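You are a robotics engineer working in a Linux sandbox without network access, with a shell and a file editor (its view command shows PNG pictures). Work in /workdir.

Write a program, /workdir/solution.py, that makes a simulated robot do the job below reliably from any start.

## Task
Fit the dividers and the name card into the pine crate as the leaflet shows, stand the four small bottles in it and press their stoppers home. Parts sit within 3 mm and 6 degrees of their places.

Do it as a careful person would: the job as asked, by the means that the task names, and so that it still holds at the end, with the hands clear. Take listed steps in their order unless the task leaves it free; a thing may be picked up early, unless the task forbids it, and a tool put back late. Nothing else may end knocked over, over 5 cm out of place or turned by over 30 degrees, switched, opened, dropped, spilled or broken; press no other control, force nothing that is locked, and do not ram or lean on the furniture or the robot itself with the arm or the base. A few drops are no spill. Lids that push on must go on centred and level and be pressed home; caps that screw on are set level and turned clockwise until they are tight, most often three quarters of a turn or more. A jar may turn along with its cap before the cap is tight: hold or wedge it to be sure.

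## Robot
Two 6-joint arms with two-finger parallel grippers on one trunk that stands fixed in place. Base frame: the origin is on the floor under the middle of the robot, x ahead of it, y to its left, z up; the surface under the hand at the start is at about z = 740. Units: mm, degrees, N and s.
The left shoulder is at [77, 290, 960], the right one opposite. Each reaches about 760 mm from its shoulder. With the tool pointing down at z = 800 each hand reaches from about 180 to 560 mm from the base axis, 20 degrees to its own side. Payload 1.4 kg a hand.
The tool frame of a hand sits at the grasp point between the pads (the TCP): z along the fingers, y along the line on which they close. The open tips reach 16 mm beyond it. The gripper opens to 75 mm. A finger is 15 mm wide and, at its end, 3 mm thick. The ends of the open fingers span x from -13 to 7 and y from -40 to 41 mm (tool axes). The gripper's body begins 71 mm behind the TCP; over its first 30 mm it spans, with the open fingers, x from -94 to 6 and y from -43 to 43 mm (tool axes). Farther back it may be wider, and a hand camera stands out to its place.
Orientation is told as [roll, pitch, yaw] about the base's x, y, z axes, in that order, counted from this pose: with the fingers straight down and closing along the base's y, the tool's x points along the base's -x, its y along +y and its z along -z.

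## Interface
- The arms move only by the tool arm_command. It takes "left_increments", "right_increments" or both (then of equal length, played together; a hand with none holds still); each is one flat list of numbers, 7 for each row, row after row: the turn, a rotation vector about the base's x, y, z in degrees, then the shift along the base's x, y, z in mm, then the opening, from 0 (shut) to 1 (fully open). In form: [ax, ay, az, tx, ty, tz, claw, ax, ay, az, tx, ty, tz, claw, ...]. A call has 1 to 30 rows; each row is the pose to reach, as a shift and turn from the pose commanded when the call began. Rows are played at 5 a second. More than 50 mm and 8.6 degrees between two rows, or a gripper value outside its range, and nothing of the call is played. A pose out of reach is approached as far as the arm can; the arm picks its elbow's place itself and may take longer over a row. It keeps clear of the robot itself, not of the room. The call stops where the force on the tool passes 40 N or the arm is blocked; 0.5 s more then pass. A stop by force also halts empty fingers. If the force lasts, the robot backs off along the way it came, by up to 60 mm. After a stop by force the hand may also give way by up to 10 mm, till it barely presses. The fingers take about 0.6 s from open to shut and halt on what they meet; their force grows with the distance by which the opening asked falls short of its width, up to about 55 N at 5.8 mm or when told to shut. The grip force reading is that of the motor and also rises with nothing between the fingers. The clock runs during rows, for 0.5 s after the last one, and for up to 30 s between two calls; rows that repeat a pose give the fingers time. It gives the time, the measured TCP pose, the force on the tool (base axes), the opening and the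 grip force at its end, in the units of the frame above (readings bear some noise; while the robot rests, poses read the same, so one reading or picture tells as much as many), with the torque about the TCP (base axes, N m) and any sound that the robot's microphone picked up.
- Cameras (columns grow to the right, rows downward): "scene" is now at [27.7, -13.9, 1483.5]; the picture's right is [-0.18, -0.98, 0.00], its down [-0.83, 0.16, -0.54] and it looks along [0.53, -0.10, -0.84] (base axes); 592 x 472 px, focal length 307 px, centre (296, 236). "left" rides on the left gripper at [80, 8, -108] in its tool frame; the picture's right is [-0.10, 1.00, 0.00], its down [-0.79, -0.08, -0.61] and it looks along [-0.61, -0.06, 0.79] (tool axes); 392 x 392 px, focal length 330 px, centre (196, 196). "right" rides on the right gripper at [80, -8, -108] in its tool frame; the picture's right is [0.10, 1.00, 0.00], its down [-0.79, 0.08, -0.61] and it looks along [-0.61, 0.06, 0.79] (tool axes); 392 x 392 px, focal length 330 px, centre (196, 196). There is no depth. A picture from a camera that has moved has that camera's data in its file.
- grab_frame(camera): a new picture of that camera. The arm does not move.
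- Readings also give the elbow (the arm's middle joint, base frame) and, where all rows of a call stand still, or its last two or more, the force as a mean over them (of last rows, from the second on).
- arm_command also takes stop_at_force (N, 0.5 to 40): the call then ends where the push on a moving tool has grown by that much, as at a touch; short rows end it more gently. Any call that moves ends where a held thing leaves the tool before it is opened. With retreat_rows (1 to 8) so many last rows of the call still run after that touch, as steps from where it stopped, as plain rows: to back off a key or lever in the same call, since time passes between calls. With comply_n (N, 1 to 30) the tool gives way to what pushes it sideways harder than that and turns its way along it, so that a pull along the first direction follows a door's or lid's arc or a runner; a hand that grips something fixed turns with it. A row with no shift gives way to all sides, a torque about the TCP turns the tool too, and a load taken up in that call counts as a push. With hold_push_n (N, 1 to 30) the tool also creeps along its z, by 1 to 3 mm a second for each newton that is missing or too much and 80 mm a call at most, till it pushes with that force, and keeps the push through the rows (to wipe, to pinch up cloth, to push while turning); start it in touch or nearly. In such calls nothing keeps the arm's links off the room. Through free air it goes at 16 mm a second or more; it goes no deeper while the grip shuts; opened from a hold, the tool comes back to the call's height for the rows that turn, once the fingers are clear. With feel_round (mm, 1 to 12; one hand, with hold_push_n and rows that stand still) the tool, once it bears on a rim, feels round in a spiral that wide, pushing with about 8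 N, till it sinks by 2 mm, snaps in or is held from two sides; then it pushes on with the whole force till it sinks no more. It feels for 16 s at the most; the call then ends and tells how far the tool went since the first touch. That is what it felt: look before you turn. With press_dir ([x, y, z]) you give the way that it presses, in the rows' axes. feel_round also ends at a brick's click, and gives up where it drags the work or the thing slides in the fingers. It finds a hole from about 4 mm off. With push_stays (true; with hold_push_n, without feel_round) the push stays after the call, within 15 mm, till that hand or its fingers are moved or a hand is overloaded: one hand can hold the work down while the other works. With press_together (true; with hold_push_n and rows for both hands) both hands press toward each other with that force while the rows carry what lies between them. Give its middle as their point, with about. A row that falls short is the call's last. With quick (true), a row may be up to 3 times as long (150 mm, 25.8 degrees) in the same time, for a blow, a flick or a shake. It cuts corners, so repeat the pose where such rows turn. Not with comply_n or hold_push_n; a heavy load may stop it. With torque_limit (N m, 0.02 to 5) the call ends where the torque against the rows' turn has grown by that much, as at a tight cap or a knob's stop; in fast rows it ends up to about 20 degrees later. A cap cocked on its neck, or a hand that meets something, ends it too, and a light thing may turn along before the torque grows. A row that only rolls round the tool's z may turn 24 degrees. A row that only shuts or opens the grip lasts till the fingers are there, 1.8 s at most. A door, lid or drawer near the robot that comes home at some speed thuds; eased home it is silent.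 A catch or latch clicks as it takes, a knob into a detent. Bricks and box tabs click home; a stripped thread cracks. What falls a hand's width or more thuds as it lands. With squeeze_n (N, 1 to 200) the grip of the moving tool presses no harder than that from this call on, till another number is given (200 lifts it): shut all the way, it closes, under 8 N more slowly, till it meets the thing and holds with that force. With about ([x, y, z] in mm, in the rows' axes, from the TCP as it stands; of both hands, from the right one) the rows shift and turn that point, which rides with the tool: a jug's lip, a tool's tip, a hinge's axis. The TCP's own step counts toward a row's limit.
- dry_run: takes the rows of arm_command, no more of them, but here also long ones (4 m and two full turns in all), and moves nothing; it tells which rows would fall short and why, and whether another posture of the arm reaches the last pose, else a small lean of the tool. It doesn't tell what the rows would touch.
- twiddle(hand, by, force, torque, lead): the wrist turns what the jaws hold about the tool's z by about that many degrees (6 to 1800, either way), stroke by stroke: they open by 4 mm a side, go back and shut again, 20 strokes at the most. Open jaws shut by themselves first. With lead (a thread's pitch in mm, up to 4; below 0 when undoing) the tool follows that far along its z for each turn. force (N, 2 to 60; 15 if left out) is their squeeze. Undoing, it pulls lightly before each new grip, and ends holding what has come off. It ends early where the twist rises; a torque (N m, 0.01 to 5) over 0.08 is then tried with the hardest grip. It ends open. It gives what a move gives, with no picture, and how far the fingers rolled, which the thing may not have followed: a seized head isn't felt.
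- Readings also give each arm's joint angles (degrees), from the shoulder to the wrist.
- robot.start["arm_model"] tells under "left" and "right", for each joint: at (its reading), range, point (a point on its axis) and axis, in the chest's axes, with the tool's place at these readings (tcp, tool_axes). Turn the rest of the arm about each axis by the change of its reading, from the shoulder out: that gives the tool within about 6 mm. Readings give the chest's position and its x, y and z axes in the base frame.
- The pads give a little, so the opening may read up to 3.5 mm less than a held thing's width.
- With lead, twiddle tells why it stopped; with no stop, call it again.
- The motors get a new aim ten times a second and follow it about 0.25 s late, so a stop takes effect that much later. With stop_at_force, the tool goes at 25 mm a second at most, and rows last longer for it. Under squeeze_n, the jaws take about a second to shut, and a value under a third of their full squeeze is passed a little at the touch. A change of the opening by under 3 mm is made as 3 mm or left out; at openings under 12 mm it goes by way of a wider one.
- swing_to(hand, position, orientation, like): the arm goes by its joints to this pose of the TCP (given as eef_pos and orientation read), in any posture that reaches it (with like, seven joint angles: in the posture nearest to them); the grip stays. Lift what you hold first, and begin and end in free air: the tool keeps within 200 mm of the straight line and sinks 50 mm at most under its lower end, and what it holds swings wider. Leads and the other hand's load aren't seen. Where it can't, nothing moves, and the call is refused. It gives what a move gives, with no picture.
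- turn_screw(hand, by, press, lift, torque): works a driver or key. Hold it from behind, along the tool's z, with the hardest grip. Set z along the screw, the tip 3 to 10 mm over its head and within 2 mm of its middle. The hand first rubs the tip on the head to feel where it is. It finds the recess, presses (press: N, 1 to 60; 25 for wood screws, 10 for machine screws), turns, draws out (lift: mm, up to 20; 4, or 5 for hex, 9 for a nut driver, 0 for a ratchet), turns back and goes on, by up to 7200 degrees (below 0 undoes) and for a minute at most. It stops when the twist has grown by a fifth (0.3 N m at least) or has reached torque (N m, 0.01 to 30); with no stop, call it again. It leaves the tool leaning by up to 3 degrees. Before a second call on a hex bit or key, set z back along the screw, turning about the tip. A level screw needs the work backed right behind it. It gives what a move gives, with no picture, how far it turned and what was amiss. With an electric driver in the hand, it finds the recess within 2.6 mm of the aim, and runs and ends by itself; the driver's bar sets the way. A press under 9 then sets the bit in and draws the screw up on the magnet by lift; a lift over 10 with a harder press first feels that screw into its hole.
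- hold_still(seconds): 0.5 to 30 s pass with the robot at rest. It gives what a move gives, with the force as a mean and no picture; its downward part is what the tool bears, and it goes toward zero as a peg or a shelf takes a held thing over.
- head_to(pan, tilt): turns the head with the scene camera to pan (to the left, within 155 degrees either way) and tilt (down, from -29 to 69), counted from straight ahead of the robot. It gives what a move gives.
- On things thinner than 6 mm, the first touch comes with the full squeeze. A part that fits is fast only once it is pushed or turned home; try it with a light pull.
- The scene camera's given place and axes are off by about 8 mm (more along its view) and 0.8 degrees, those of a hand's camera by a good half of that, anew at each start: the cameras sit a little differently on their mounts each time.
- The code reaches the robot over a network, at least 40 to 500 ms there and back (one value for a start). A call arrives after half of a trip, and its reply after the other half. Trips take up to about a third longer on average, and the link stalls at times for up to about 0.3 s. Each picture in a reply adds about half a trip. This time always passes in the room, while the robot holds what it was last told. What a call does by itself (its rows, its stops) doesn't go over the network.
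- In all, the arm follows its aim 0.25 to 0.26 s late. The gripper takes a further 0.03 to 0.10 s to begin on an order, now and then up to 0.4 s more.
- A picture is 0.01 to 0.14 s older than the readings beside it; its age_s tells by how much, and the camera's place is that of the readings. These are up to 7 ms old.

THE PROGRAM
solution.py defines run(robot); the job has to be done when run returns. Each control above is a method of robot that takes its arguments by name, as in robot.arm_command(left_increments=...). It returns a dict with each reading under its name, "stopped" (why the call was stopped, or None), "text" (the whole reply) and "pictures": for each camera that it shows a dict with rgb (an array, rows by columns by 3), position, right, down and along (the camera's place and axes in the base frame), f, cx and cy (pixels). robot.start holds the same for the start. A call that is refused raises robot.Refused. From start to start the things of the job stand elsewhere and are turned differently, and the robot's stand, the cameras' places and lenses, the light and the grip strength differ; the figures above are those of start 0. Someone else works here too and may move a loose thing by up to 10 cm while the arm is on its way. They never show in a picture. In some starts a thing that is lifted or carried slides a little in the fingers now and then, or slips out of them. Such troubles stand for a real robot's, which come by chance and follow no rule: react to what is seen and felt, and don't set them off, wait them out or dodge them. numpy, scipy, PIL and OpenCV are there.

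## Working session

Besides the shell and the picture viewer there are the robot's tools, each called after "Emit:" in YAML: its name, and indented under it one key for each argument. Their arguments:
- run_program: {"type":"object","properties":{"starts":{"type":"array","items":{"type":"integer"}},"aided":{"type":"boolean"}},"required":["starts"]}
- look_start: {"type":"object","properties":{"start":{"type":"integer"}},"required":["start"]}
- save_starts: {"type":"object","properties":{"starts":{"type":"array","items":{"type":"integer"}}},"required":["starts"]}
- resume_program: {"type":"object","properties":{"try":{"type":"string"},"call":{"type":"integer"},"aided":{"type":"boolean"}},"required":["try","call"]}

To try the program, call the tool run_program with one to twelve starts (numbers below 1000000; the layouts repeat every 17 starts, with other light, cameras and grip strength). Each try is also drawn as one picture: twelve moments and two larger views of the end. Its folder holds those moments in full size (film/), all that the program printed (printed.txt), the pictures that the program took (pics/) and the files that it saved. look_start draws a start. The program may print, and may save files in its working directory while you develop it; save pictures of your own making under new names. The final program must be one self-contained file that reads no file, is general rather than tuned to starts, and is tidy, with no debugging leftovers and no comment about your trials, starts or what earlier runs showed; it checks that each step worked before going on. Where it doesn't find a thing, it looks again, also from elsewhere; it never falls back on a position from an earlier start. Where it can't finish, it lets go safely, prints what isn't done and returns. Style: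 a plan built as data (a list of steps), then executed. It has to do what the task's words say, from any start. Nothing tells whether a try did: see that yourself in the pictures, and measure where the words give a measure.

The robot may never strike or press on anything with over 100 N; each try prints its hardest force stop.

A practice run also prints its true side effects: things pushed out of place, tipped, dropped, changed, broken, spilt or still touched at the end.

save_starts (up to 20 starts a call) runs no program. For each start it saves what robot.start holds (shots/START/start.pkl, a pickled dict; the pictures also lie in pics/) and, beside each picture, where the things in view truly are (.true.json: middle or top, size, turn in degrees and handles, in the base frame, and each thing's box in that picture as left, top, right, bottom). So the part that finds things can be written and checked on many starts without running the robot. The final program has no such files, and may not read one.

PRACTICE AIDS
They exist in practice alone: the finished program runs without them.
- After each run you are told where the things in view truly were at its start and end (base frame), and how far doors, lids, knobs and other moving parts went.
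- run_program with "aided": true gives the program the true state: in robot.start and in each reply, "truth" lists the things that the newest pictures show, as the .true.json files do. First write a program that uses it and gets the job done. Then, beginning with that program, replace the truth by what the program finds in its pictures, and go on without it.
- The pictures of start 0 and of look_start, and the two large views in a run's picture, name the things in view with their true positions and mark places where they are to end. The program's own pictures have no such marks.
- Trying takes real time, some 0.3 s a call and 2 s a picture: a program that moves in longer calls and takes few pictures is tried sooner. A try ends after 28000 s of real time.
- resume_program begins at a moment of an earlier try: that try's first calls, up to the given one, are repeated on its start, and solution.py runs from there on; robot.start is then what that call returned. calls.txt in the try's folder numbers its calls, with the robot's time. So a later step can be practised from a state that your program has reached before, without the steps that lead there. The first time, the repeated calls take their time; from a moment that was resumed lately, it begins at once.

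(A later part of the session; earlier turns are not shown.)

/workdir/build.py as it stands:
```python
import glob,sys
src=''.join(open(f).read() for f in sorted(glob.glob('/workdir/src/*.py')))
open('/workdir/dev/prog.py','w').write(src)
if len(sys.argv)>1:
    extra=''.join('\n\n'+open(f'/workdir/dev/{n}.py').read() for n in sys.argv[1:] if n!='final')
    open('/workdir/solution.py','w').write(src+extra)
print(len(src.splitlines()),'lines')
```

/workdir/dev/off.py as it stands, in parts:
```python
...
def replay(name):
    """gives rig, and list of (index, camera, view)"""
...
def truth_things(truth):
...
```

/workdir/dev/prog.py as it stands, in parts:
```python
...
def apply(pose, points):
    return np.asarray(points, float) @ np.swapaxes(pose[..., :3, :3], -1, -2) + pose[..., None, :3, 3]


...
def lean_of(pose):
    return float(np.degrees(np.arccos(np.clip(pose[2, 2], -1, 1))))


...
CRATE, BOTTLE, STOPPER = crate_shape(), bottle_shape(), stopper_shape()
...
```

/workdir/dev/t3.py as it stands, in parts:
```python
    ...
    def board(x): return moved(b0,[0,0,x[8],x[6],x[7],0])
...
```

```bash
cd /workdir; cat src/e1_room.py src/e2_finding.py
```

```text
# -------------------------------------------------------------------- room and routing

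RACKS = [("long divider", LONG_DIVIDER, (-20, 230)), ("short divider", SHORT_DIVIDER, (70, 230)), ("name card", CARD, (-100, 230))]
STOPPER_BLOCK = box(-108, -11, -384, -300, 0, 18)
TRUNK = box(-250, 120, -150, 150, 300, 1600)


class Room:
    """What stands where, and how the arms get round it."""

    def __init__(self, arms):
        self.arms = arms
        self.board = shift(480, 80, BOARD_Z)
        self.things = []
        self.random = np.random.default_rng(0)

    def other(self, arm):
        return next(a for a in self.arms if a is not arm)

    def fixtures(self):
        """The table, the board with its racks and block, the leaflet behind it, and the trunk."""
        on_board = [BOARD_SOLID, STOPPER_BLOCK, box(215, 600, -300, 170, -20, 270), box(330, 600, -1500, 1500, -20, 1000),
                    box(-215, 600, -1500, 1500, -200, TABLE_Z - BOARD_Z)]
        for _, shape, (x, y) in RACKS:
            half = shape.solids[0].half + 4
            on_board.append(box(x - half[0], x + half[0], y - half[1], y + half[1], 0, 14))
        return [Solid(self.board @ s.pose, s.half, s.round) for s in on_board] + [TRUNK]

    def solids(self, without=(), grown=False):
        """The solids of all things that stand on their own."""
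        held = [arm.held for arm in self.arms]
        return [s for thing in self.things if thing not in without and thing not in held
                for s in thing.solids(grown=thing.doubt * grown)]

    def ground(self, points):
        """Height of the surface under each point."""
        on_board = (abs(apply(inverse(self.board), points)[:, :2]) < BOARD_SOLID.half[:2]).all(1)
        return np.where(on_board, BOARD_Z, TABLE_Z)

    def clearance(self, arm, angles, opening=None, without=(), load=None, alone=False):
        """For each posture, how far the arm and its load (shape, pose in the tool frame) keep from everything."""
        angles = np.atleast_2d(angles)
        result = np.full(len(angles), -100.0)
        possible = np.flatnonzero(joint_room(angles) >= 0)
        solids = Solids(self.fixtures() + self.solids(without, grown=True))
        other = self.other(arm)
        other_centres, other_radii = other.balls(other.angles, other.opening)
        for chunk in np.array_split(possible, len(possible) // 64 + 1) if len(possible) else []:
            centres, radii = arm.balls(angles[chunk], arm.opening if opening is None else opening)
            if load:
                shape, grip = load
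                centres = np.concatenate([centres, apply(arm.tool(angles[chunk]) @ grip, shape.balls[:, :3])], 1)
                radii = np.r_[radii, shape.balls[:, 3]]
            gaps = (solids.distance(centres[:, FOREARM:]) - radii[FOREARM:]).min(1)
            own = norm(centres[:, HAND:, None] - centres[:, None, :FOREARM + 4]) - radii[HAND:, None] - radii[:FOREARM + 4]
            gaps[own.min((1, 2)) < 8] = -50
            if not alone:
                big = other_radii > 10
                apart = norm(centres[:, :, None] - other_centres[big]) - radii[:, None] - other_radii[big]
                gaps = np.minimum(gaps, apart.min((1, 2)) - 30)
            result[chunk] = gaps
        return result

    def route(self, arm, goal, without=(), start=None, alone=False):
        """Postures that lead the arm, with what it holds, to the goal; None if there is no way."""
        start = arm.angles if start is None else start
        load = arm.held and (arm.held.shape, arm.grip)
        ends = np.clip(np.array([start, goal]), *LIMITS)
        end_gaps = self.clearance(arm, ends, None, without, load, alone)
        upright = bool(load) and arm.held.shape is BOTTLE
        leans = [lean_of(tool @ arm.grip) for tool in arm.tool(ends)] if upright else [180]

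        def allowed(angles, margin):
            needed = np.minimum(margin, (end_gaps - 1 + 0.15 * sweep(angles[:, None], ends)).min(1))
            good = self.clearance(arm, angles, None, without, load, alone) >= needed
            if upright:
                good &= (arm.tool(angles) @ arm.grip)[:, 2, 2] >= np.cos(np.radians(max(leans) + 12)) - (max(leans) > 80)
            return good

        for margin, count in ((45, 120), (25, 300), (12, 600), (6, 900)):
            stops = self._stops(arm, ends, count, upright)
            nodes = np.r_[ends, stops[allowed(stops, margin + arm.doubt)]]
            path = shortest_path(nodes, lambda angles: allowed(angles, margin + arm.doubt).all())
            if path is not None:
                return path
        return None

    def _stops(self, arm, ends, count, upright):
        """Random postures through which a route may lead."""
        random, tools = self.random, arm.tool(ends)
        share = random.uniform(-0.2, 1.2, count).clip(0, 1)
        middle = ends[0] + share[:, None] * (ends[1] - ends[0])
        nearest = tools[(share > 0.5).astype(int)]
        places = place_of(arm.tool(middle)) + (random.normal(0, 1, (count, 3)) + 0.8 * UP) * random.uniform(10, 130, (count, 1))
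        poses = spin("z", middle[:, 0] - ends[(share > 0.5).astype(int), 0] + random.normal(0, 20, count)) @ nearest
        poses = poses @ spin("y", random.normal(0, 4 if upright else 20, count))
        poses[:, :3, 3] = places
        backs = [tool @ shift(z=-d) for tool in tools for d in (30, 70, 120)]
        ups = [shift(z=d) @ tool for tool in tools for d in (30, 70, 120, 200)]
        stops = arm.solve(np.r_[poses, backs, ups])
        if not upright:
            stops = np.r_[stops, middle[::3] + random.normal(0, 16, middle[::3].shape)]
        return stops[joint_room(stops) > 1]

    def viewpoints(self, arm, target, distances, without=(), count=1500, alone=False):
        """Free postures from which the arm's camera has a clear view of the target's points."""
        random, middle = self.random, target.mean(0)
        bearing = np.degrees(np.arctan2(*(middle - place_of(arm.base))[1::-1]))
        tools = (spin("z", bearing + random.uniform(-100, 100, count)) @ spin("y", random.uniform(-50, 30, count))
                 @ spin("x", random.normal(0, 12, count)) @ FINGERS_DOWN)
        ray = unit(np.c_[random.uniform(-0.1, 0.1, count), random.uniform(-0.3, -0.1, count), np.ones(count)])
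        aimed = apply(arm.mount, ray * random.uniform(*distances, (count, 1)))
        tools[:, :3, 3] = middle - np.einsum("nij,nj->ni", tools[:, :3, :3], aimed)
        angles = arm.solve(tools)
        angles = angles[joint_room(angles) > 4][:300]
        angles = angles[self.clearance(arm, angles, WIDEST, alone=alone) > 22 + arm.doubt]
        other = self.other(arm)
        balls = (np.zeros((0, 3)), np.zeros(0)) if alone else other.balls(other.angles, other.opening)
        solids = Solids(self.solids(without))
        eyes = place_of(arm.tool(angles) @ arm.mount)
        return angles, np.array([in_sight(eye, target, solids, balls).mean() for eye in eyes])


def along_path(a, b, pitch):
    count = int(sweep(a, b) / pitch) + 1
    return a + (b - a) * (np.arange(1, count + 1) / count)[:, None]


def shortest_path(nodes, allowed):
    """The shortest way from node 0 to node 1; legs are checked only when a way would use them."""
    lengths = sweep(nodes[:, None], nodes) + 60
    checked = np.zeros(lengths.shape, bool)
    for _ in range(150):
        previous = dijkstra(lengths, indices=0, return_predecessors=True)[1]
        if previous[1] < 0:
            return None
        way = [1]
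        while way[0] != 0:
            way.insert(0, previous[way[0]])
        for a, b in zip(way, way[1:]):
            if not checked[a, b]:
                checked[a, b] = checked[b, a] = True
                samples = along_path(nodes[a], nodes[b], 14)
                if not (allowed(samples[2::5] if len(samples) > 5 else samples) and allowed(samples)):
                    lengths[a, b] = lengths[b, a] = 0
                    break
        else:
            return nodes[way]
    return None


# ---------------------------------------------------------------------- finding things

Find = namedtuple("Find", "pose score")
WORK_AREA = (-215, 215, -720, 480)  # in the board's frame
# Samples of a bottle's picture: height on its axis, offset across it, and the weights of pink and of pale glass
STENCIL = np.array([(z, side * r, 1 / 24, 0) for z, r in ((94, 16), (100, 16), (106, 16), (112, 14), (118, 12), (124, 10), (130, 7), (136, 5))
                    for side in (-1, 0, 1)]
                   + [(z, side * r, -1 / 20, 0) for z, r in ((95, 30), (110, 29), (125, 27), (140, 24), (170, 5)) for side in (-1, 1)]
                   + [(z, side * 9, 0, 1 / 20) for z in (172, 178, 184, 190) for side in (-1, 1)]
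                   + [(z, side * 10, 1 / 80, 0) for z in (10, 30, 50, 70) for side in (-1, 1)])
STOPPER_SKIN = np.array([(r * np.cos(a), r * np.sin(a), z) for r, z in ((4, 0), (8.9, 5), (8.9, 11), (12, 19), (14.4, 25), (10, 31), (5, 31))
                         for a in np.radians(np.arange(0, 360, 36))])


def ramp(value, low, high):
    return np.clip((value - low) / (high - low), 0, 1)


def find_board(view):
    """The board's pose, roughly: the green rectangle on the table."""
    x, y = np.meshgrid(np.arange(100, 900, 4.0), np.arange(-800, 800, 4.0))
    pixels = view.project(np.dstack([x, y, np.full(x.shape, BOARD_Z)]))
    redness, seen = view.lookup(view.tints[..., 0], pixels), view.lookup(view.free, pixels) > 0
    green = seen & (redness < np.percentile(redness[seen], [6, 50]) @ (0.6, 0.4))
    green = cv2.morphologyEx(green.astype(np.uint8), cv2.MORPH_OPEN, np.ones((3, 3)))
    _, patch, stats, _ = cv2.connectedComponentsWithStats(green)
    green = (green > 0) & (stats[patch, 4] > 0.15 * stats[1:, 4].max(initial=0))
    if green.sum() < 4000:
        raise Trouble("the work board is not in view")
    (x, y), (width, height), angle = cv2.minAreaRect(np.c_[x[green], y[green]].astype(np.float32))
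    return shift(x, y, BOARD_Z) @ spin("z", (angle + 90 * (width > height) + 90) % 180 - 90)


def anchor(view):
    """Fit the board and the crate on it to a picture from the head: the board's pose and the camera's error."""
    rough = find_board(view)

    def poses(x):
        return view.pose @ motion(x[:6]), moved(rough, [0, 0, x[6], x[7], x[8], 0])

    terms = [Term(view, BOARD, poses, []), Term(view, CRATE, poses, [])]
    spread = np.array([0.6, 0.6, 0.6, 5, 5, 9, 2, 30, 30])
    starts = [slide(terms[1], spread, 20) + 9 * depth * np.eye(9)[5] for depth in (-1.5, 0, 1.5)]
    best = max([fit(terms, spread, 18)] + [fit(terms, spread, 7, start) for start in starts], key=lambda f: sum(f.count))
    if min(best.support) < 0.65:
        raise Trouble("the crate was not found on the board")
    return poses(best.x)[1], motion(best.x[:6])


def board_tint(views, room):
    """The tint of the board in these pictures; other colours are told from it."""
    points = apply(room.board, [(x, y, 1) for x in range(-140, 141, 20) for y in range(-280, 381, 20)])
    solids = Solids(room.solids(grown=True))
    return np.median(np.concatenate([v.lookup(v.tints, v.project(points[v.shows(points, solids)])) for v in views]), 0)


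def places(room, pitch, near=None, within=0.0):
    """A grid of points on the table and the board."""
    x, y = np.meshgrid(np.arange(*WORK_AREA[:2], pitch), np.arange(*WORK_AREA[2:], pitch))
    points = apply(room.board, np.c_[x.ravel(), y.ravel(), np.zeros(x.size)])
    if near is not None:
        points = points[norm(points[:, :2] - near[:2]) < within]
    points[:, 2] = room.ground(points)
    return points


def peaks(points, scores, apart, count):
    """Indices of the best scores, no two of them closer than apart."""
    scores, found = scores.copy(), []
    while len(found) < count and scores.max(initial=0) > 0:
        found.append(np.argmax(scores))
        scores[norm(points - points[found[-1]]) < apart] = 0
    return found


def lying(shape, heading, lean=None):
    """Pose of a bottle or stopper that lies on its side, with its middle over the origin."""
    lean = lean or (90 if shape is BOTTLE else 77)
    pose = spin("z", heading) @ spin("y", lean) @ shift(z=-(BOTTLE_HEIGHT if shape is BOTTLE else STOPPER_HEIGHT) / 2)
    return shift(z=-lowest(shape, pose)) @ pose


def lowest(shape, pose):
    """Height of the lowest point of a part that is made of cylinders."""
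    return min((pose @ s.pose)[2, 3] - s.half[2] * abs(pose[2, 2]) - s.half[0] * norm(pose[2, :2]) for s in shape.solids)


STOPPER_RESTS = [np.eye(4), shift(z=STOPPER_HEIGHT) @ spin("x", 180)] + [lying(STOPPER, a) for a in range(0, 360, 30)]


def find_bottles(view, tint, room, known, near=None, within=0.0):
    """Bottles in the picture other than the known things, by the pink of their filling."""
    tints, eye = view.tints - tint, place_of(view.pose)
    classes = np.dstack([ramp(tints @ (1, 1, 0), 0.54, 0.72), ramp(norm(tints[..., :2] - (0.18, 0.07)), 0.13, 0.06)])
    solids = [s for thing in known for s in thing.solids()]
    classes[view.cover([s for thing in known if thing.shape in (BOTTLE, CARD) for s in thing.solids(grown=2)])] = 0
    classes[view.free == 0] = 0

    def scores(poses):
        axis = poses[:, None, :3, 2]
        spine = place_of(poses)[:, None] + STENCIL[:, :1] * axis
        pixels = view.project(spine + STENCIL[:, 1:2] * unit(np.cross(axis, spine - eye)))
        return (view.lookup(classes, pixels) * STENCIL[:, 2:]).sum((1, 2)) / 1.4

    standing = shift(*places(room, 3.0, near, within).T)
    fallen = shift(*places(room, 7.0, near, within + 40).T)
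    fallen = fallen[view.lookup(classes[..., 0], view.project(place_of(fallen) + 25 * UP)) > 0.1]
    groups = [standing, np.concatenate([fallen @ lying(BOTTLE, heading) for heading in range(0, 360, 10)])]
    groups = [poses[view.lookup(classes[..., 0], view.project(apply(poses, [(0, 0, 112)])[:, 0])) > 0.3] for poses in groups]
    finds = []
    while len(finds) < 4:
        tried = []
        for poses, on_side in zip(groups, (False, True)):
            spines = apply(poses, [(0, 0, 30), (0, 0, 110)])
            free = Solids(solids).distance(spines).min(1, initial=1e3) > 18
            for k in peaks(spines.reshape(-1, 6), scores(poses) * free - 0.25, 14, 4):
                pose, result = refine(view, BOTTLE, poses[k], [0.3, 0.3, 0.3 + 6 * on_side, 6, 6, 2], 6, solids)
                score = (scores(pose[None])[0] + result.support[0]) / 2 * min(1, result.count[0] / 40)
                tried.append(Find(pose, score - (0.02 if view.arm else 0.12) * on_side))
        best = max(tried, key=lambda find: find.score, default=None)
        if best is None or best.score < 0.48:
            break
        finds.append(best)
        bottle = Thing("bottle", BOTTLE, best.pose)
        solids = solids + bottle.solids()
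        classes[view.cover(bottle.solids(grown=1))] = 0
    return finds


def find_stoppers(view, tint, room, known, near=None, within=0.0):
    """Stoppers in the picture other than the known things, by the dark rims of their caps."""
    solids, eye = [s for thing in known for s in thing.solids()], place_of(view.pose)
    block = Solid(room.board @ STOPPER_BLOCK.pose, STOPPER_BLOCK.half, False)
    points = places(room, 3.0, near, within) + 20 * UP
    points = points[view.lookup(view.free, view.project(points)) > 0]
    points = points[Solids(solids + [block]).distance(points - 6 * UP) > 9]
    tints = view.tints - tint
    darkest = cv2.erode(tints[..., 2], np.ones((3, 3))) if view.arm else tints[..., 2]
    grey = ramp(norm(tints[..., :2] - (0.33, 0.17)), 0.22, 0.12)
    points = points[view.lookup(cv2.dilate(grey, np.ones((25, 25))), view.project(points)) > 0.5]
    ray = unit(points - eye)
    across = unit(np.cross(ray, UP))
    spokes = sum(f(np.radians(np.arange(0, 360, 30)))[:, None] * axis[:, None]
                 for f, axis in ((np.cos, across), (np.sin, np.cross(ray, across))))
    *inner, outer = (view.project(points[:, None] + radius * spokes) for radius in (6, 9, 11.5, 14, 21))
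    depth = view.lookup(darkest, outer) - np.min([view.lookup(darkest, pixels) for pixels in inner], 0)
    contrast = ramp(depth + norm(view.lookup(tints, outer)[..., :2] - (0.33, 0.17)), 0.06, 0.3)
    scores = (contrast * np.maximum(view.lookup(grey, inner[0]), view.lookup(grey, inner[2]))).mean(1)
    finds = []
    for k in peaks(points, scores - 0.45, 10, 8 if view.arm else 30):
        tried = []
        for rest in STOPPER_RESTS[:None if view.arm else 1]:
            cap = apply(rest, [(0, 0, 25)])[0]
            pose = shift(*(points[k] + ray[k] * (cap[2] - 20) / ray[k, 2] - cap)) @ rest
            tried.append(weigh_stopper(view, tint, pose, 7, solids))
            if tried[0].score > 0.75:
                break
        pose, score = max(tried, key=lambda find: find.score)
        if not view.arm:
            middle = view.lookup(tints, view.project(apply(pose, [(0, 0, 26)])))[0]
            score = (score + scores[k]) / 2 * ramp(middle[2], 0.3, -0.2) * ramp(norm(middle[:2] - (0.33, 0.17)), 0.5, 0.15)
        finds.append(Find(pose, score))
    kept = []
    for find in sorted(finds, key=lambda find: -find.score):
        if find.score > 0.55 and Solids(solids + [block]).distance(apply(find.pose, [(0, 0, 22)])) > 10:
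            kept.append(find)
            solids = solids + Thing("stopper", STOPPER, find.pose).solids()
    return kept


def weigh_stopper(view, tint, pose, reach, screens):
    """Fit a stopper near this pose. It scores by its outline, less where cap and cork have the wrong colours."""
    on_side = 45 < lean_of(pose) < 135
    pose, result = refine(view, STOPPER, pose, [0.3 + 3 * on_side] * 2 + [0.3 + 20 * on_side, 6, 6, 2.5], reach, screens)
    points = apply(pose, STOPPER_SKIN)
    seen = view.shows(points, Solids(screens + Thing("stopper", STOPPER, pose).solids()))
    corky = ramp(view.lookup(view.tints, view.project(points))[:, 1] - tint[1], 0.06, -0.08)
    wrong = abs(corky - (STOPPER_SKIN[:, 2] < CORK_LENGTH))[seen]
    return Find(pose, result.support[0] * min(1, result.count[0] / 30) - bool(view.arm) * wrong.sum() / max(len(wrong), 1))
```

```bash
cd /workdir; cat src/f_rig.py src/g_grasps.py; cat dev/harness.py dev/x_data.py dev/off.py
```

```text
# ---------------------------------------------------------------------- moving, looking

FRICTION = np.array([0.28, 0.5, 0.5, 0.42, 0.42, 0.35])  # degrees by which each joint may trail its command
FADING = np.array([2.1, -1.85, 1.6, -1.35, 1.1, -0.9, 0.7, -0.5, 0.3, 0])
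PARKED = np.array([55.0, 0, -10, 80, 0, 0])
BOTTLE_WEIGHT, BOTTLE_BALANCE = 2.5, (0, 0, 70)


class Rig:
    """The robot's motions and pictures."""

    def __init__(self, robot):
        self.robot = robot
        self.arms = [Arm(side, robot.start) for side in ("left", "right")]
        self.room = Room(self.arms)
        self.head_error = np.eye(4)

    def _read(self, reply):
        for arm in self.arms:
            arm.read(reply)
        return reply

    def play(self, arm, angles, **options):
        """Command the arm through these postures, one a row."""
        rows, last = [], arm.aim
        for pose in joint_frames(arm.base, np.clip(np.atleast_2d(angles), *(LIMITS + [[0.1], [-0.1]])))[6]:
            step = difference(pose, last)
            rows += list(between(last, pose, int(max(norm(step[:3]) / 8, norm(step[3:]) / 45)) + 1))
            last = pose
        for chunk in np.array_split(np.array(rows), (len(rows) - 1) // 30 + 1):
            increments = np.c_[difference(chunk, arm.aim), np.full(len(chunk), arm.claw)]
            reply = self._read(self.robot.arm_command(**{arm.side + "_increments": increments.ravel().tolist()}, **options))
            arm.aim = chunk[-1]
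            if reply["stopped"]:
                arm.aim, arm.goal = arm.reading, arm.angles
                raise Trouble(f"the {arm.side} arm was stopped: {reply['stopped']}")

    def lead(self, arm, angles, bearing=1.0):
        """The command at which the arm comes to rest at these angles, given the share of its load that it bears."""
        offset = arm.trim
        if arm.held and arm.held.shape is BOTTLE:
            load = [(6, apply(arm.grip, [BOTTLE_BALANCE])[0], BOTTLE_WEIGHT)]
            offset = offset - weight_torques(joint_frames(arm.base, angles), load) / STIFFNESS
        return angles + np.asarray(bearing)[..., None] * offset

    def follow(self, arm, path, pitch=34.0):
        rows = []
        for a, b in zip(path, path[1:]):
            rows += [*along_path(a, b, pitch), b]
        self.play(arm, self.lead(arm, np.array(rows + [path[-1]])))
        arm.goal = path[-1]

    def travel(self, arm, goal, without=()):
        """Take the arm to a posture by a free way; the other arm makes room if it must."""
        other = self.room.other(arm)
        load = arm.held and (arm.held.shape, arm.grip)
        crowded = self.room.clearance(arm, goal, None, without, load)[0] < min(
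            15, self.room.clearance(arm, goal, None, without, load, alone=True)[0])
        path = None if crowded else self.room.route(arm, goal, without)
        if path is None and not self.parked(other):
            self.park(other)
            path = self.room.route(arm, goal, without)
        if path is None:
            raise Trouble(f"no free way for the {arm.side} arm")
        self.follow(arm, path)

    def parked(self, arm):
        return sweep(arm.angles, PARKED * (arm.sign, 1, 1, 1, 1, 1)) < 40

    def park(self, arm):
        if not self.parked(arm):
            path = self.room.route(arm, PARKED * (arm.sign, 1, 1, 1, 1, 1))
            if path is None:
                raise Trouble(f"no free way out for the {arm.side} arm")
            self.follow(arm, path)

    def glide(self, arm, tools, pitch=8.0, shake=0.0, calm=0.0, pivot=(0, 0, 0), bearing=(1.0, 1.0)):
        """Move the tool along straight lines through these poses, pitch mm a row.

        A dither frees the joints from their friction: shake is its strength on the way, and calm
        that with which it begins to fade at the end. It leaves the pivot (tool frame) nearly still.
        """
        last, rows = arm.tool(arm.goal), []
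        for tool in tools:
            step = difference(tool, last)
            rows += list(between(last, tool, int(max(norm(step[3:]), 4 * norm(step[:3])) / pitch) + 1))
            last = tool
        angles = arm.solve(np.array(rows))
        if joint_room(angles).min() < 0:
            raise Trouble(f"out of the {arm.side} arm's reach")
        shares = np.interp(np.arange(len(angles)), (len(angles) - 3, len(angles) - 1), bearing) if bearing[0] > bearing[1] \
            else np.interp(np.arange(len(angles)), (-1, 1), bearing)
        fading = FADING[abs(FADING) <= 2.1 * calm]
        dither = np.r_[-1.6 * shake * (-1.0) ** np.arange(len(angles))[::-1] * np.sign(fading[0] + 1e-9), fading]
        angles, shares = (np.r_[rows, [rows[-1]] * len(fading)] for rows in (angles, shares))
        self.play(arm, self.lead(arm, angles, shares) + np.outer(dither, quiet_dither(arm, angles[-1], pivot)))
        arm.goal = angles[-1]

    def settle(self, arm, tool, pivot=(0, 0, 0), within=0.6, calm=1.0, tries=3):
        """Bring the tool to this pose in free air, and trim away what the dither leaves."""
        for _ in range(tries):
            self.glide(arm, [tool], calm=calm, pivot=pivot)
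            if norm(self.lag(arm, pivot)) < within:
                return
            if arm.held:
                arm.trim = np.clip(arm.trim + 0.7 * (arm.goal - arm.angles), -2, 2)

    def lag(self, arm, point=(0, 0, 0)):
        """How far a point of the hand is from where it was sent."""
        return (apply(arm.tool(), [point]) - apply(arm.tool(arm.goal), [point]))[0]

    def set_fingers(self, arm, opening, squeeze=200, rows=4):
        arm.claw = min(1.0, opening / WIDEST)
        self.play(arm, [joint_angles(arm.base, arm.aim)] * rows, squeeze_n=squeeze)

    def view(self, arm):
        """A new picture from a hand's camera."""
        picture = self.robot.grab_frame(camera=arm.side)["pictures"][arm.side]
        other = self.room.other(arm)
        view = View(picture, arm.tool() @ arm.mount, other.balls(other.angles, other.opening), arm)
        view.mask_fingers()
        return view

    def turn_head(self, pan, tilt):
        self._read(self.robot.head_to(pan=pan, tilt=tilt))

    def overview(self):
        """A new picture from the head's camera."""
        picture = self.robot.grab_frame(camera="scene")["pictures"]["scene"]
        centres, radii = map(np.concatenate, zip(*(arm.balls(arm.angles, arm.opening) for arm in self.arms)))
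        return View(picture, camera_pose(picture) @ self.head_error, (centres, radii + 10))


def quiet_dither(arm, angles, pivot):
    """The pattern of joint steps, each as large as its friction, that moves the pivot least."""
    patterns = np.array(list(itertools.product((1,), *[(1, -1)] * 5))) * FRICTION
    points = apply(joint_frames(arm.base, np.r_[[angles], angles + patterns])[6], [pivot])[:, 0]
    return patterns[np.argmin(norm(points[1:] - points[0]))]


# ---------------------------------------------------------------------- choosing grasps

Grip = namedtuple("Grip", "pose opening cost seats")  # the part's pose in the tool frame; seats: fit for the last stage
Grasp = namedtuple("Grasp", "arm grip pick place")
STANDOFF = 55.0


def grip_at(point, heading, tilt, pinch, opening, cost, seats=True):
    """Fingers that lean forward by tilt and meet the part's point at pinch mm beyond the TCP."""
    tool = shift(*point) @ spin("z", heading) @ spin("y", -tilt) @ FINGERS_DOWN @ shift(1.0, 0, -pinch)
    return Grip(inverse(tool), opening, cost, seats)


def grips_of(shape):
    if shape is BOTTLE:
        return ([grip_at((0, 0, 179), 0, tilt, 2, 52, abs(tilt - 25) / 12) for tilt in range(5, 61, 5)]
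                + [grip_at((0, 0, 82), 0, tilt, -2, WIDEST, 6, False) for tilt in (50, 55, 60, 65)])
    if shape is STOPPER:
        return ([grip_at((0, 0, 25.5), 0, tilt, 8, 50, abs(tilt - 25) / 10) for tilt in range(10, 61, 5)]
                + [grip_at((0, 0, 25), 0, tilt, 8, 50, 4, False) for tilt in range(-180, 180, 10) if not 10 <= tilt <= 60])
    length, height = 2 * shape.solids[0].half[1:]
    offsets = (0, 10) if shape is CARD else (34,)
    return [grip_at((0, -side * offset, height - (1 if shape is CARD else 5)), 90 * side, tilt, 0, 30, abs(tilt) / 8)
            for side in (1, -1) for offset in offsets for tilt in (-20, -10, 0, 10, 20, 30, 40)]


def equivalents(shape, pose, loose):
    """The poses that the part may as well be taken to have, and their costs. A loose plate may be leant over a little."""
    if shape in (BOTTLE, STOPPER):
        poses = pose @ spin("z", np.arange(0, 360, 10))
        return poses, 25 * abs(poses[:, 2, 1])
    turns = [pose] if shape is CARD or loose else [pose, pose @ spin("z", 180)]
    leans = np.array([0, -3, 3, -6, 6, -9, 9] if loose else [0])
    return (np.concatenate([turn @ shift(z=7) @ spin("y", leans) @ shift(z=-7) for turn in turns]),
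            np.tile(1.5 * abs(leans), len(turns)))


def rate_grips(room, thing, pose, rise, loose):
    """For each arm and grip: how well it takes the part from, or brings it to, this pose, and at which equivalent pose."""
    grips = grips_of(thing.shape)
    poses, costs = equivalents(thing.shape, pose, loose)
    scores, best = np.full((2, len(grips)), -np.inf), np.zeros((2, len(grips), 4, 4))
    for (i, arm), (k, grip) in itertools.product(enumerate(room.arms), enumerate(grips)):
        tools = poses @ inverse(grip.pose)
        steep = tools[:, 2, 2] < -0.3
        if not steep.any():
            continue
        tools = tools[steep]
        angles = arm.solve(np.stack([tools, tools @ shift(z=-STANDOFF), shift(z=rise) @ tools], 1))
        room_left = joint_room(angles).min(1)
        ease = 1.5 * np.minimum(room_left, 8) - costs[steep] - abs(angles[:, 0, 4:]).sum(1) / 40
        tried = [n for n in np.argsort(-np.nan_to_num(ease, nan=-1e3))[:14] if room_left[n] > 2]
        if tried:
            gaps = room.clearance(arm, angles[tried].reshape(-1, 6), grip.opening, [thing], alone=True).reshape(-1, 3).min(1)
            rating = np.where(gaps > 1.5, ease[tried] + 4 * np.sqrt(gaps.clip(0, 25)), -np.inf)
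            scores[i, k], best[i, k] = rating.max() - grip.cost, poses[steep][tried[np.argmax(rating)]]
    return scores, best


def best_grasp(room, thing, source, target, seating):
    """The best arm and grip among those rated for both ends, with its score."""
    grips = grips_of(thing.shape)
    both = np.minimum(source[0], target[0]) + 0.3 * np.maximum(source[0], target[0])
    both[:, [seating and not grip.seats for grip in grips]] = -np.inf
    i, k = np.unravel_index(np.argmax(both), both.shape)
    return both[i, k], Grasp(room.arms[i], grips[k], source[1][i, k], target[1][i, k])


def free_spots(room, thing, count):
    """Places on the board with room around them."""
    points = places(room, 20.0)
    points = points[(abs(apply(inverse(room.board), points)[:, :2]) < BOARD_SOLID.half[:2] - 35).all(1)]
    block = Solid(room.board @ STOPPER_BLOCK.pose, STOPPER_BLOCK.half, False)
    gaps = Solids(room.solids([thing]) + [block]).distance(points + 15 * UP)
    return points[peaks(points, np.where(gaps > 50, gaps.clip(0, 100) - abs(points[:, 1]) / 20, 0), 70, count)]


def plan_moves(room, thing, seat, rise):
    """Grasps that bring the part to its seat: at once, or by way of a rest or two on the board."""
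    source, target = rate_grips(room, thing, thing.pose, 30, True), rate_grips(room, thing, seat, rise, False)
    score, direct = best_grasp(room, thing, source, target, True)
    if score > 14 or thing.shape not in (BOTTLE, STOPPER):
        return [direct] if np.isfinite(score) else []
    ways = [(score + 12, [direct])]
    rests = [shift(*spot) for spot in free_spots(room, thing, 8)]
    if thing.shape is STOPPER and lean_of(thing.pose) > 45:
        rests += [spot @ shift(z=2) @ lying(STOPPER, heading, 105) for spot in rests[:5] for heading in range(0, 360, 30)]
    for rest in rests:
        rated = rate_grips(room, thing, rest, 30, False)
        first_score, first = best_grasp(room, thing, source, rated, False)
        if np.isfinite(first_score):
            if lean_of(rest) > 45:
                rated = rate_grips(room, thing, settled(rest), 30, True)
            second_score, second = best_grasp(room, thing, rated, target, True)
            ways.append((min(first_score, max(second_score, -20)), [first, second]))
    score, moves = max(ways, key=lambda way: way[0])
    return moves if np.isfinite(score) else []


def settled(pose):
    """How a stopper that is let go on its side comes to lie."""
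    x, y, _ = apply(pose, [(0, 0, STOPPER_HEIGHT / 2)])[0]
    return shift(x, y, BOARD_Z) @ lying(STOPPER, np.degrees(np.arctan2(pose[1, 2], pose[0, 2])))
# ---- development harness
import pickle as _pickle, time as _time, traceback as _tb
np.set_printoptions(precision=2,suppress=True,linewidth=200)
class Tap:
    def __init__(s,robot):
        s.robot=robot;s.start=robot.start;s.Refused=robot.Refused;s.log=[('start',{},robot.start)];s.truth=robot.start.get('truth');s.t=0
    def __getattr__(s,name):
        def call(**k):
            o=getattr(s.robot,name)(**k);s.log.append((name,k,o))
            if o.get('truth'): s.truth=o['truth']
            s.t=o.get('time_s',s.t)
            if o.get('stopped'): say('STOPPED',o['stopped'])
            return o
        return call
TAP=None
def say(*a):
    with open('say.txt','a') as f: print(f'[{len(TAP.log)-1} {TAP.t:.0f}s]' if TAP else '',*a,file=f)
def harness(body):
    def run(robot):
        global TAP
        TAP=Tap(robot);t=_time.time()
        try: body(TAP)
        except Exception: print(_tb.format_exc()[-900:]);say(_tb.format_exc())
        finally: _pickle.dump(TAP.log,open('log.pkl','wb'))
        print('calls',len(TAP.log),'sim',TAP.t,'real %.0f cpu %.0f'%(_time.time()-t,_time.process_time()))
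    return run
def truth_things(room,truth):
    B=None
    for t in truth:
        if t['name']=='long divider': B=np.array(t['centre'][:2])+[20,-230]
    for t in truth:
        if t['name']=='green work board': B=np.array(t['centre'][:2])
    room.board=shift(*B,749);room.things=[Thing('crate',CRATE,room.board.copy())]
    for n,s,xy in RACKS: room.things.append(Thing(n,s,room.board@shift(*xy)))
    for t in truth:
        c=t.get('centre')
        if 'wine bottle' in t['name']:
            room.things.append(Thing('bottle',BOTTLE,shift(*c)@spin('x',90*(t['tilt']>45))@shift(z=-95),3))
        if 'stopper' in t['name']: room.things.append(Thing('stopper',STOPPER,shift(*c)@spin('x',t['tilt'])@shift(z=-15.5),3))
def body(robot):
    rig=Rig(robot);room=rig.room;L,R=rig.arms
    for a in rig.arms:
        up=np.r_[a.angles[0],PARKED[1:]];rig.follow(a,[a.angles,up,PARKED*(a.sign,1,1,1,1,1)]);rig.view(a)
    rig._read(robot.head_to(pan=-2,tilt=58))
    rig.overview();truth_things(room,robot.truth);crate=room.things[0]
    pts=apply(crate.pose,[(x,y,70) for x in (-60,0,60) for y in (-70,0,70)])
    for a in rig.arms:
        done=[]
        for k in range(4):
            t=_time.time()
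            Q,vis=room.viewpoints(a,pts,(230,340),[crate])
            if (vis>.7).sum()<10: Q,vis=room.viewpoints(a,pts,(320,450),[crate],4000)
            if not len(Q): continue
            Q=Q[vis>=min(.75,vis.max()-.1)]
            q=Q[np.argmax(norm(Q[:,None]-np.array(done)).clip(0,70).min(1)-.02*sweep(Q,a.angles))] if done else Q[np.argmin(sweep(Q,a.angles))]
            done.append(q);t1=_time.time();path=room.route(a,q);say('view',len(Q),q,None if path is None else len(path),'%.1f %.1f'%(t1-t,_time.time()-t1))
            if path is None: continue
            rig.follow(a,path);rig.view(a)
        a.doubt=12
        mine=[t for t in room.things[4:] if (t.pose[1,3]>0)==(a is L)]
        if a is L: mine+=room.things[1:2]
        mine.sort(key=lambda t:(-lean_of(t.pose)//20,room.random.random()))
        for t in mine[:3]:
            p=apply(t.pose,[(0,0,z) for z in ((100,140,185) if t.shape is BOTTLE else (15,30))])
            Q,vis=room.viewpoints(a,p,(190,280),[t])
            if not len(Q): say('no view',t.name);continue
            Q=Q[vis>=vis.max()];q=Q[np.argmin(sweep(Q,a.angles))];path=room.route(a,q)
            if path is None: say('no path');continue
            rig.follow(a,path);rig.view(a)
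        rig.park(a)
    rig.overview()
run=harness(body)
# offline access to logged runs
import sys,pickle,glob,time
sys.path.insert(0,'/workdir/dev')
from prog import *
import prog
np.set_printoptions(precision=2,suppress=True,linewidth=200)
def log_of(name):
    if isinstance(name,int): name=f'00[78]_start{name}'
    return pickle.load(open(glob.glob(f'/workdir/runs/{name}/log.pkl')[0],'rb'))
class Still:
    """a robot that only hands out logged pictures"""
    Refused=RuntimeError
    def __init__(s,log): s.start=log[0][2];s.cur=None
    def grab_frame(s,camera): return s.cur
def replay(name):
    """gives rig, and list of (index, camera, view)"""
    log=log_of(name);rob=Still(log);rig=Rig(rob);views=[];truth={}
    for i,(n,k,o) in enumerate(log):
        if 'left_eef_pos' in o: rig._read(o)
        for t in o.get('truth') or []:
            if 'centre' in t: truth[t['name'],tuple(t['centre'])]=t
        if n=='grab_frame':
            rob.cur=o;c=k['camera']
            v=rig.overview() if c=='scene' else rig.view(rig.arms[c=='right'])
            v.index=i;v.cam=c;v.raw=o['pictures'][c];views.append(v)
    return rig,views,list(truth.values())
def truth_things(truth):
    for t in truth:
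        if t['name']=='long divider': B=np.array(t['centre'][:2])+[20,-230]
    board=shift(*B,749);things=[Thing('crate',CRATE,board.copy())]
    for n,s,xy in RACKS: things.append(Thing(n,s,board@shift(*xy)))
    for t in truth:
        c=t.get('centre')
        if 'wine bottle' in t['name']: things.append(Thing('bottle',BOTTLE,shift(*c)@spin('x',90*(t['tilt']>45))@shift(z=-95),3))
        if 'stopper' in t['name']: things.append(Thing('stopper',STOPPER,shift(*c)@spin('x',t['tilt'])@shift(z=-15.5),3))
    return board,things
def image(v,sc=2):
    return cv2.resize(np.clip(v.rgb-12,0,255).astype(np.uint8),None,fx=sc,fy=sc,interpolation=cv2.INTER_CUBIC)
def mark(im,v,shape,pose,camera=None,col=(0,255,255),screens=None):
    camera=v.pose if camera is None else camera;sc=im.shape[0]/v.rgb.shape[0]
    T=inverse(camera)@pose;o=shape.outline(place_of(inverse(T)))
    P=o.points
    S=Solids((screens or [])+[Solid(pose@s.pose,s.half,s.round) for s in shape.opaque])
    keep=~S.hide(place_of(camera),apply(pose,P+.3*unit(o.outward)))
    for u in v.pixels(apply(T,P[keep]))*sc:
        if abs(u).max()<1e4: cv2.circle(im,(int(u[0]*8-4),int(u[1]*8-4)),5,col,-1,cv2.LINE_AA,3)
    return im
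def around(im,v,point,half,camera=None):
    camera=v.pose if camera is None else camera;sc=im.shape[0]/v.rgb.shape[0]
    u=v.pixels(apply(inverse(camera),[point]))[0]*sc
    return cv2.getRectSubPix(im,(2*half,2*half),(float(round(u[0]))+.5,float(round(u[1]))+.5))
def show(ims,cols,name='s'):
    h=max(i.shape[0] for i in ims);w=max(i.shape[1] for i in ims)
    W=np.zeros((h*((len(ims)+cols-1)//cols),w*cols,3),np.uint8)
    for k,i in enumerate(ims): W[(k//cols)*h:(k//cols)*h+i.shape[0],(k%cols)*w:(k%cols)*w+i.shape[1]]=i
    cv2.imwrite(f'/workdir/v/{name}.png',W[...,::-1])
def label(im,text):
    im=np.ascontiguousarray(im);cv2.putText(im,str(text),(3,14),0,.5,(255,255,0),1,cv2.LINE_AA);return im
SH={'crate':CRATE,'long divider':LONG_DIVIDER,'short divider':SHORT_DIVIDER,'name card':CARD,'bottle':BOTTLE,'stopper':STOPPER}
def cal(s):
    rig,V,board,T=pickle.load(open(f'/tmp/cal{s}.pkl','rb'))
    for v in V: w=View(v.raw,v.pose);v.rgb,v.tints,v.picture=w.rgb,w.tints,v.raw
    rig.room.things=things=[Thing(n,SH[n],p) for n,p in T]
    return rig,V,board,things
def jac(base,q):
    F=joint_frames(base,q);J=np.zeros((6,6))
    for k,(_,n) in enumerate(LINKS):
        a=F[k][:3,'xyz'.index(n)];J[:3,k]=a;J[3:,k]=np.cross(a,place_of(F[6])-place_of(F[k]))/1000
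    return J
def commands(log):
    """(index, side, commanded angles, read angles, joint torques from the wrench, reply)"""
    A={h:Arm(h,log[0][2]) for h in ('left','right')};out=[]
    for i,(n,k,o) in enumerate(log):
        if n!='arm_command': continue
        for h,a in A.items():
            if h+'_increments' in k:
                r=np.reshape(k[h+'_increments'],(-1,7));a.aim=moved(a.aim,r[-1,:6]);a.read(o)
                if o['stopped']: a.aim=a.reading;continue
                tau=jac(a.base,a.angles).T@np.r_[o[h+'_wrist_torque'],o[h+'_wrist_force']]
                out.append((i,h,joint_angles(a.base,a.aim),a.angles,tau,o))
    return out
```

```bash
cd /workdir; cat dev/t5.py dev/t6.py dev/t19.py dev/mock0.py; cat dev/t13.py
```

```text
from off import *

import copy
def slide(term,spread,reach):
    """Parameters that shift the whole outline to where its inside differs most from its outside."""
    view,shape,poses,_=term
    x=np.zeros(len(spread));m=Match(term,x,30)
    if len(m.points)<10: return x
    steps=np.arange(-reach,reach+1,2.5);shifts=np.stack(np.meshgrid(steps,steps),-1).reshape(-1,1,2)
    logs=np.log(cv2.GaussianBlur(view.rgb,(0,0),2))
    inner,outer=(m.pixels+shifts+s*m.normals for s in (-4,4))
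    contrast=dot(view.lookup(logs,inner)-view.lookup(logs,outer),TONES[m.tones]).clip(-.3,.6)*view.lookup(view.free,inner)*view.lookup(view.free,outer)
    best=shifts[np.argmax(contrast.mean(1)),0]
    slope=np.array([m.position(x+s)-m.position(x) for s in .01*np.diag(spread)]).T/.01
    return np.linalg.solve(slope.T@slope+30*np.eye(len(x)),slope.T@(m.normals@best))*spread
def fit_mount(arm,views,mount0):
    terms=[]
    for v in views:
        b=View(v.raw,np.eye(4));b.free[305:]=0
        terms.append(Term(b,Fingers(v.opening),lambda x:(moved(mount0,x),np.eye(4)),[]))
    spread=np.array([.25,.25,.25,4.2,2.6,4.8])
    starts=[np.zeros(6)]+[slide(t,spread,30) for t in terms[:2]]
    fits=[fit(terms,spread,r,s) for r,s in zip((10,5,5),starts)]
    f=max(fits,key=lambda f:sum(f.support))
    return moved(mount0,f.x),f,fits
def sight(arm,v,room,crate,wide):
    cam=arm.tool(v.angles)@arm.mount;v.pose=cam
    spread=np.array([2.5,2.5,2.5,12,12,12])*(1 if wide else .5)
    term=Term(v,CRATE,lambda x:(moved(cam,x),crate.pose),room.solids([crate]))
    fits=[fit([term],spread,10,slide(term,spread,70 if wide else 40)),fit([term],spread,20 if wide else 10)]
    f=max(fits,key=lambda f:f.count[0])
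    return moved(cam,f.x),f,fits
if __name__=='__main__':
  out={}
  for s in map(int,sys.argv[1:]):
    rig,V,T=replay(s);board,things=truth_things(T);room=rig.room;room.board=board;room.things=things;crate=things[0]
    for a in rig.arms:
        W=[v for v in V if v.cam==a.side];m0=a.mount.copy();t0=time.time()
        a.mount,f,fits=fit_mount(a,W[:5],m0)
        print(s,a.side,'mount',f.x,'sup',np.array([np.mean(g.support) for g in fits]),'%.1fs'%(time.time()-t0))
        for k,v in enumerate(W):
            v.free=np.pad(np.ones(np.subtract(v.rgb.shape[:2],8),np.uint8),4);v.mask_fingers()
        line=''
        for k,v in enumerate(W[1:5]):
            c,f,fits=sight(a,v,room,crate,k<2)
            line+=' | %.1f° %4.1fmm %.2f %3d (%d %d)'%(norm(f.x[:3]),norm(f.x[3:]),f.support[0],f.count[0],*[g.count[0] for g in fits])
            if f.support[0]>.6:
                cov=f.covariance+np.diag(np.r_[[.2]*3,[.7]*3]**2)
                a.sightings.append((v.angles,c,np.linalg.cholesky(np.linalg.inv(cov)).T));a.calibrate()
            v.fitted=c
        print('   ',line,'%.1fs'%(time.time()-t0))
        out[s,a.side]=(a.mount,a.errors,[getattr(v,'fitted',None) for v in W])
  pickle.dump(out,open('cal.pkl','wb'))
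from t5 import *
def calibrated(s):
    rig,V,T=replay(s);board,things=truth_things(T);room=rig.room;room.board=board;room.things=things;crate=things[0]
    for a in rig.arms:
        W=[v for v in V if v.cam==a.side]
        a.mount,f,fits=fit_mount(a,W[:5],a.mount.copy())
        for v in W: v.free=np.pad(np.ones(np.subtract(v.rgb.shape[:2],8),np.uint8),4);v.mask_fingers()
        S={}
        for rnd in range(3):
            for k,v in enumerate(W[1:5]):
                c,f,fits=sight(a,v,room,crate,len(S)<2)
                v.sup=f.support[0];v.fitted=c
                if f.support[0]>.84 and f.count[0]>80:
                    cov=f.covariance+np.diag(np.r_[[.2]*3,[.7]*3]**2)
                    S[k]=(v.angles,c,np.linalg.cholesky(np.linalg.inv(cov)).T);a.sightings=list(S.values());a.calibrate()
        for v in W: v.pose=v.fitted if getattr(v,'sup',0)>.84 else a.tool(v.angles)@a.mount
        print(s,a.side,np.array([v.sup for v in W[1:5]]))
    for v in V:
        if v.cam=='scene': b,e=anchor(v);v.pose=board@inverse(b)@v.pose@e
    rig.robot=None
    return rig,V,board,things
if __name__=='__main__':
    for s in range(17,34):
        rig,V,board,things=calibrated(s)
        for v in V: v.rgb=None
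        pickle.dump((rig,V,board,[(t.name,t.pose) for t in things]),open(f'/tmp/cal{s}.pkl','wb'))
from off import *
def desc(g,shape):
    tool=g.pick@inverse(g.grip.pose);t2=g.place@inverse(g.grip.pose)
    th=np.degrees(np.arctan2(inverse(g.grip.pose)[0 if shape in (BOTTLE,STOPPER) else 1,2],-inverse(g.grip.pose)[2,2]))
    return '%s%.0f'%(g.arm.side[0],th)+('^%.0f'%lean_of(g.pick) if lean_of(g.pick)>1 else '')
def setup(s):
    rig,V,T=replay(s);room=rig.room;room.board,room.things=truth_things(T)
    for a in rig.arms: a.doubt=2
    for t in room.things:
        if t.shape is STOPPER and 45<lean_of(t.pose)<135: t.pose=shift(310,7,740)@lying(STOPPER,190)
        if t.shape is BOTTLE and lean_of(t.pose)>45: t.pose=shift(*apply(t.pose,[(0,0,95)])[0,:2],740)@lying(BOTTLE,-90)
    return rig,room
if __name__=='__main__':
  for s in map(int,sys.argv[1:]):
    rig,room=setup(s);C=room.things[0].pose;o=f'{s} ({C[0,3]:.0f},{C[1,3]:.0f})';t0=time.time()
    seats=[(C@shift(z=8),80),(C@shift(z=8)@spin('z',90),90),(C@shift(POCKET_X,0,44),30)]
    cells=[(1,1),(1,-1),(-1,1),(-1,-1)]
    seats+=[(C@shift(a*CELL[0],b*CELL[1],8),92) for a,b in cells]+[(C@shift(a*CELL[0],b*CELL[1],179),35) for a,b in cells]
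    T=room.things[1:4]+sorted([t for t in room.things if t.shape is BOTTLE],key=lambda t:t.pose[0,3])+[t for t in room.things if t.shape is STOPPER]
    for t,(seat,rise) in zip(T,seats):
        M=plan_moves(room,t,seat,rise)
        o+=' | '+(','.join(desc(g,t.shape) for g in M) or 'NONE');t.pose=seat;t.doubt=0
    print(o,'%.0fs'%(time.time()-t0),flush=True)
# kinematic mock without pictures, to catch plain errors
import sys,pickle,json,glob;sys.path.insert(0,'/workdir')
import solution as S
from solution import *
class Mock:
    Refused=RuntimeError
    def __init__(s,i):
        s.start=pickle.load(open(f'/workdir/shots/{i}/start.pkl','rb'));s.state=dict(s.start)
        T={}
        for f in glob.glob(f'/workdir/shots/{i}/pics/*.true.json'):
            d=json.load(open(f));d=d if isinstance(d,list) else d.get('things',d)
            for t in d: T[t['name'],tuple(t['centre'])]=t
        s.truth=list(T.values());s.pose={h:Arm(h,s.start).reading for h in ('left','right')}
    def arm_command(s,**k):
        for h in s.pose:
            if h+'_increments' in k:
                r=np.reshape(k[h+'_increments'],(-1,7));assert len(r)<=30
                s.pose[h]=P=moved(s.pose[h],r[-1,:6]);s.state['time_s']+=.5+.2*len(r)
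                s.state[h+'_eef_pos']=P[:3,3];s.state[h+'_orientation']=Rotation.from_matrix((P@inverse(FINGERS_DOWN))[:3,:3]).as_euler('xyz',degrees=True)
        return dict(s.state)
    def head_to(s,**k): return dict(s.state)
    def grab_frame(s,camera): return dict(pictures=s.start['pictures'],truth=s.truth)
if __name__=='__main__':
    import os;os.makedirs('/tmp/m',exist_ok=True);os.chdir('/tmp/m')
    for i in map(int,sys.argv[1:]):
        open('say.txt','w');S.run(Mock(i));print(open('say.txt').read())
from t11 import *
R={BOTTLE:[],STOPPER:[]}
for s in map(int,sys.argv[1:]):
    rig,V,board,things=cal(s);room=rig.room
    for cam in ('left','right'):
        W=[v for v in V if v.cam==cam][1:];room.things=things;tint=board_tint(W[:4],room)
        for v in W[4:]:
            for t in [t for t in things if t.shape is STOPPER]:
                m=mid(t.shape,t.pose);P=apply(t.pose,[(0,0,z) for z in ((100,140,190) if t.shape is BOTTLE else (12,31))])
                if norm(m-place_of(v.pose))>330 or not v.shows(P,Solids(room.solids([t]))).all(): continue
                t0=time.time()
                F=(find_bottles if t.shape is BOTTLE else find_stoppers)(v,tint,room,[u for u in things if u is not t],m+(40,-40,0),130)
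                o,miss=report(t.shape,F,[t]);R[t.shape].append(f'{s}.{v.index}{"L" if lean_of(t.pose)>5 else ""}:{o}'+' MISS'*len(miss))
print(*R[STOPPER],sep=" | ")
```

View /workdir/start0/pics/000_scene.png

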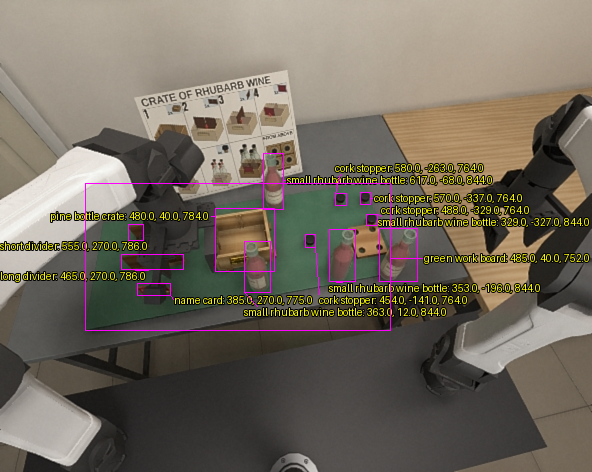

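```bash
cd /workdir; python3 build.py; cd dev; cat > t20.py <<'E'
from off import *
for s in range(17,34):
    rig,V,T=replay(s);board,things=truth_things(T)
    B=board[:2,3]
    print(s%17,'C(%d,%d)'%tuple(B),'B',' '.join('(%d,%d%s)'%(*(apply(t.pose,[(0,0,95)])[0,:2]-B),'L' if lean_of(t.pose)>5 else '') for t in things if t.shape is BOTTLE),'S',' '.join('(%d,%d%s)'%(*(apply(t.pose,[(0,0,15)])[0,:2]-B),' %d'%lean_of(t.pose) if lean_of(t.pose)>5 else '') for t in things if t.shape is STOPPER))
E
python3 t20.py; ls /tmp/cal*.pkl | wc -l; ls ../shots
```

```text
1204 lines
0 C(485,40) B (-132,-236) (-156,-367) (132,-108) (-122,-28) S (-31,-181) (85,-377) (3,-369) (95,-303)
1 C(535,40) B (74,-229) (-128,29) (55,-309) (111,-32) S (-132,-435) (-114,-370) (-149,-198) (-39,-137)
2 C(535,140) B (-27,-232) (-144,-521L) (44,-324) (65,-240) S (127,-124) (-53,-434) (56,-164) (-2,-441)
3 C(435,140) B (-93,-270) (74,-318) (-130,-395) (84,-138) S (-116,-45) (31,-418) (-62,-133) (-141,-96)
4 C(485,140) B (-136,-59) (-115,-439) (134,-75) (30,-282) S (-175,-132 77) (107,-153) (106,-317) (-151,-272)
5 C(435,90) B (-137,-384) (63,-435) (127,8) (-38,-169) S (1,-232) (-149,-274) (-135,-137) (117,-317)
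6 C(485,190) B (-136,-11) (-138,-531L) (133,-18) (95,-304) S (-137,-211) (-119,-288) (37,-468 180) (-149,-114)
7 C(485,90) B (46,-270) (22,-388) (-143,-99) (-133,-348) S (90,-165) (-146,-227) (-49,-395) (-132,-170)
8 C(535,140) B (119,-191) (54,-342) (-145,17) (-151,-348) S (-112,-240) (-132,-174) (69,-275) (-13,-442)
9 C(435,40) B (-144,-350) (-157,-13) (55,-522L) (56,-325) S (98,-54) (-113,-172) (47,-143) (-164,-419)
10 C(435,90) B (102,-227) (-119,-245) (-154,-79) (-36,-531L) S (26,-137) (83,-325) (20,-264) (111,-168)
11 C(435,190) B (-109,-126) (47,-149) (92,-336) (-56,-241) S (-158,-275) (-126,-384) (-120,-9) (22,-431)
12 C(485,140) B (-6,-214) (57,-347) (88,-129) (117,-44) S (-127,-257) (33,-440) (-128,-33) (-72,-434)
13 C(485,40) B (-136,16) (135,-132) (39,-236) (115,-306) S (-85,-439) (-105,-129) (-144,-217) (-153,-317)
14 C(535,-10) B (-154,-309) (-126,-436) (127,-108) (119,-242) S (-155,-243) (50,-278) (-50,-232) (-80,-139)
15 C(535,140) B (-50,-117) (-137,-370) (124,-12) (88,-376) S (81,-143) (-116,-186) (-136,-103) (-17,-221)
16 C(435,90) B (-149,-190) (39,-520L) (-158,-15) (41,-308) S (-46,-225) (-43,-396) (-153,-265) (-114,-436)
17
0
1
10
11
12
13
14
15
16
2
3
4
5
6
7
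8
9
```

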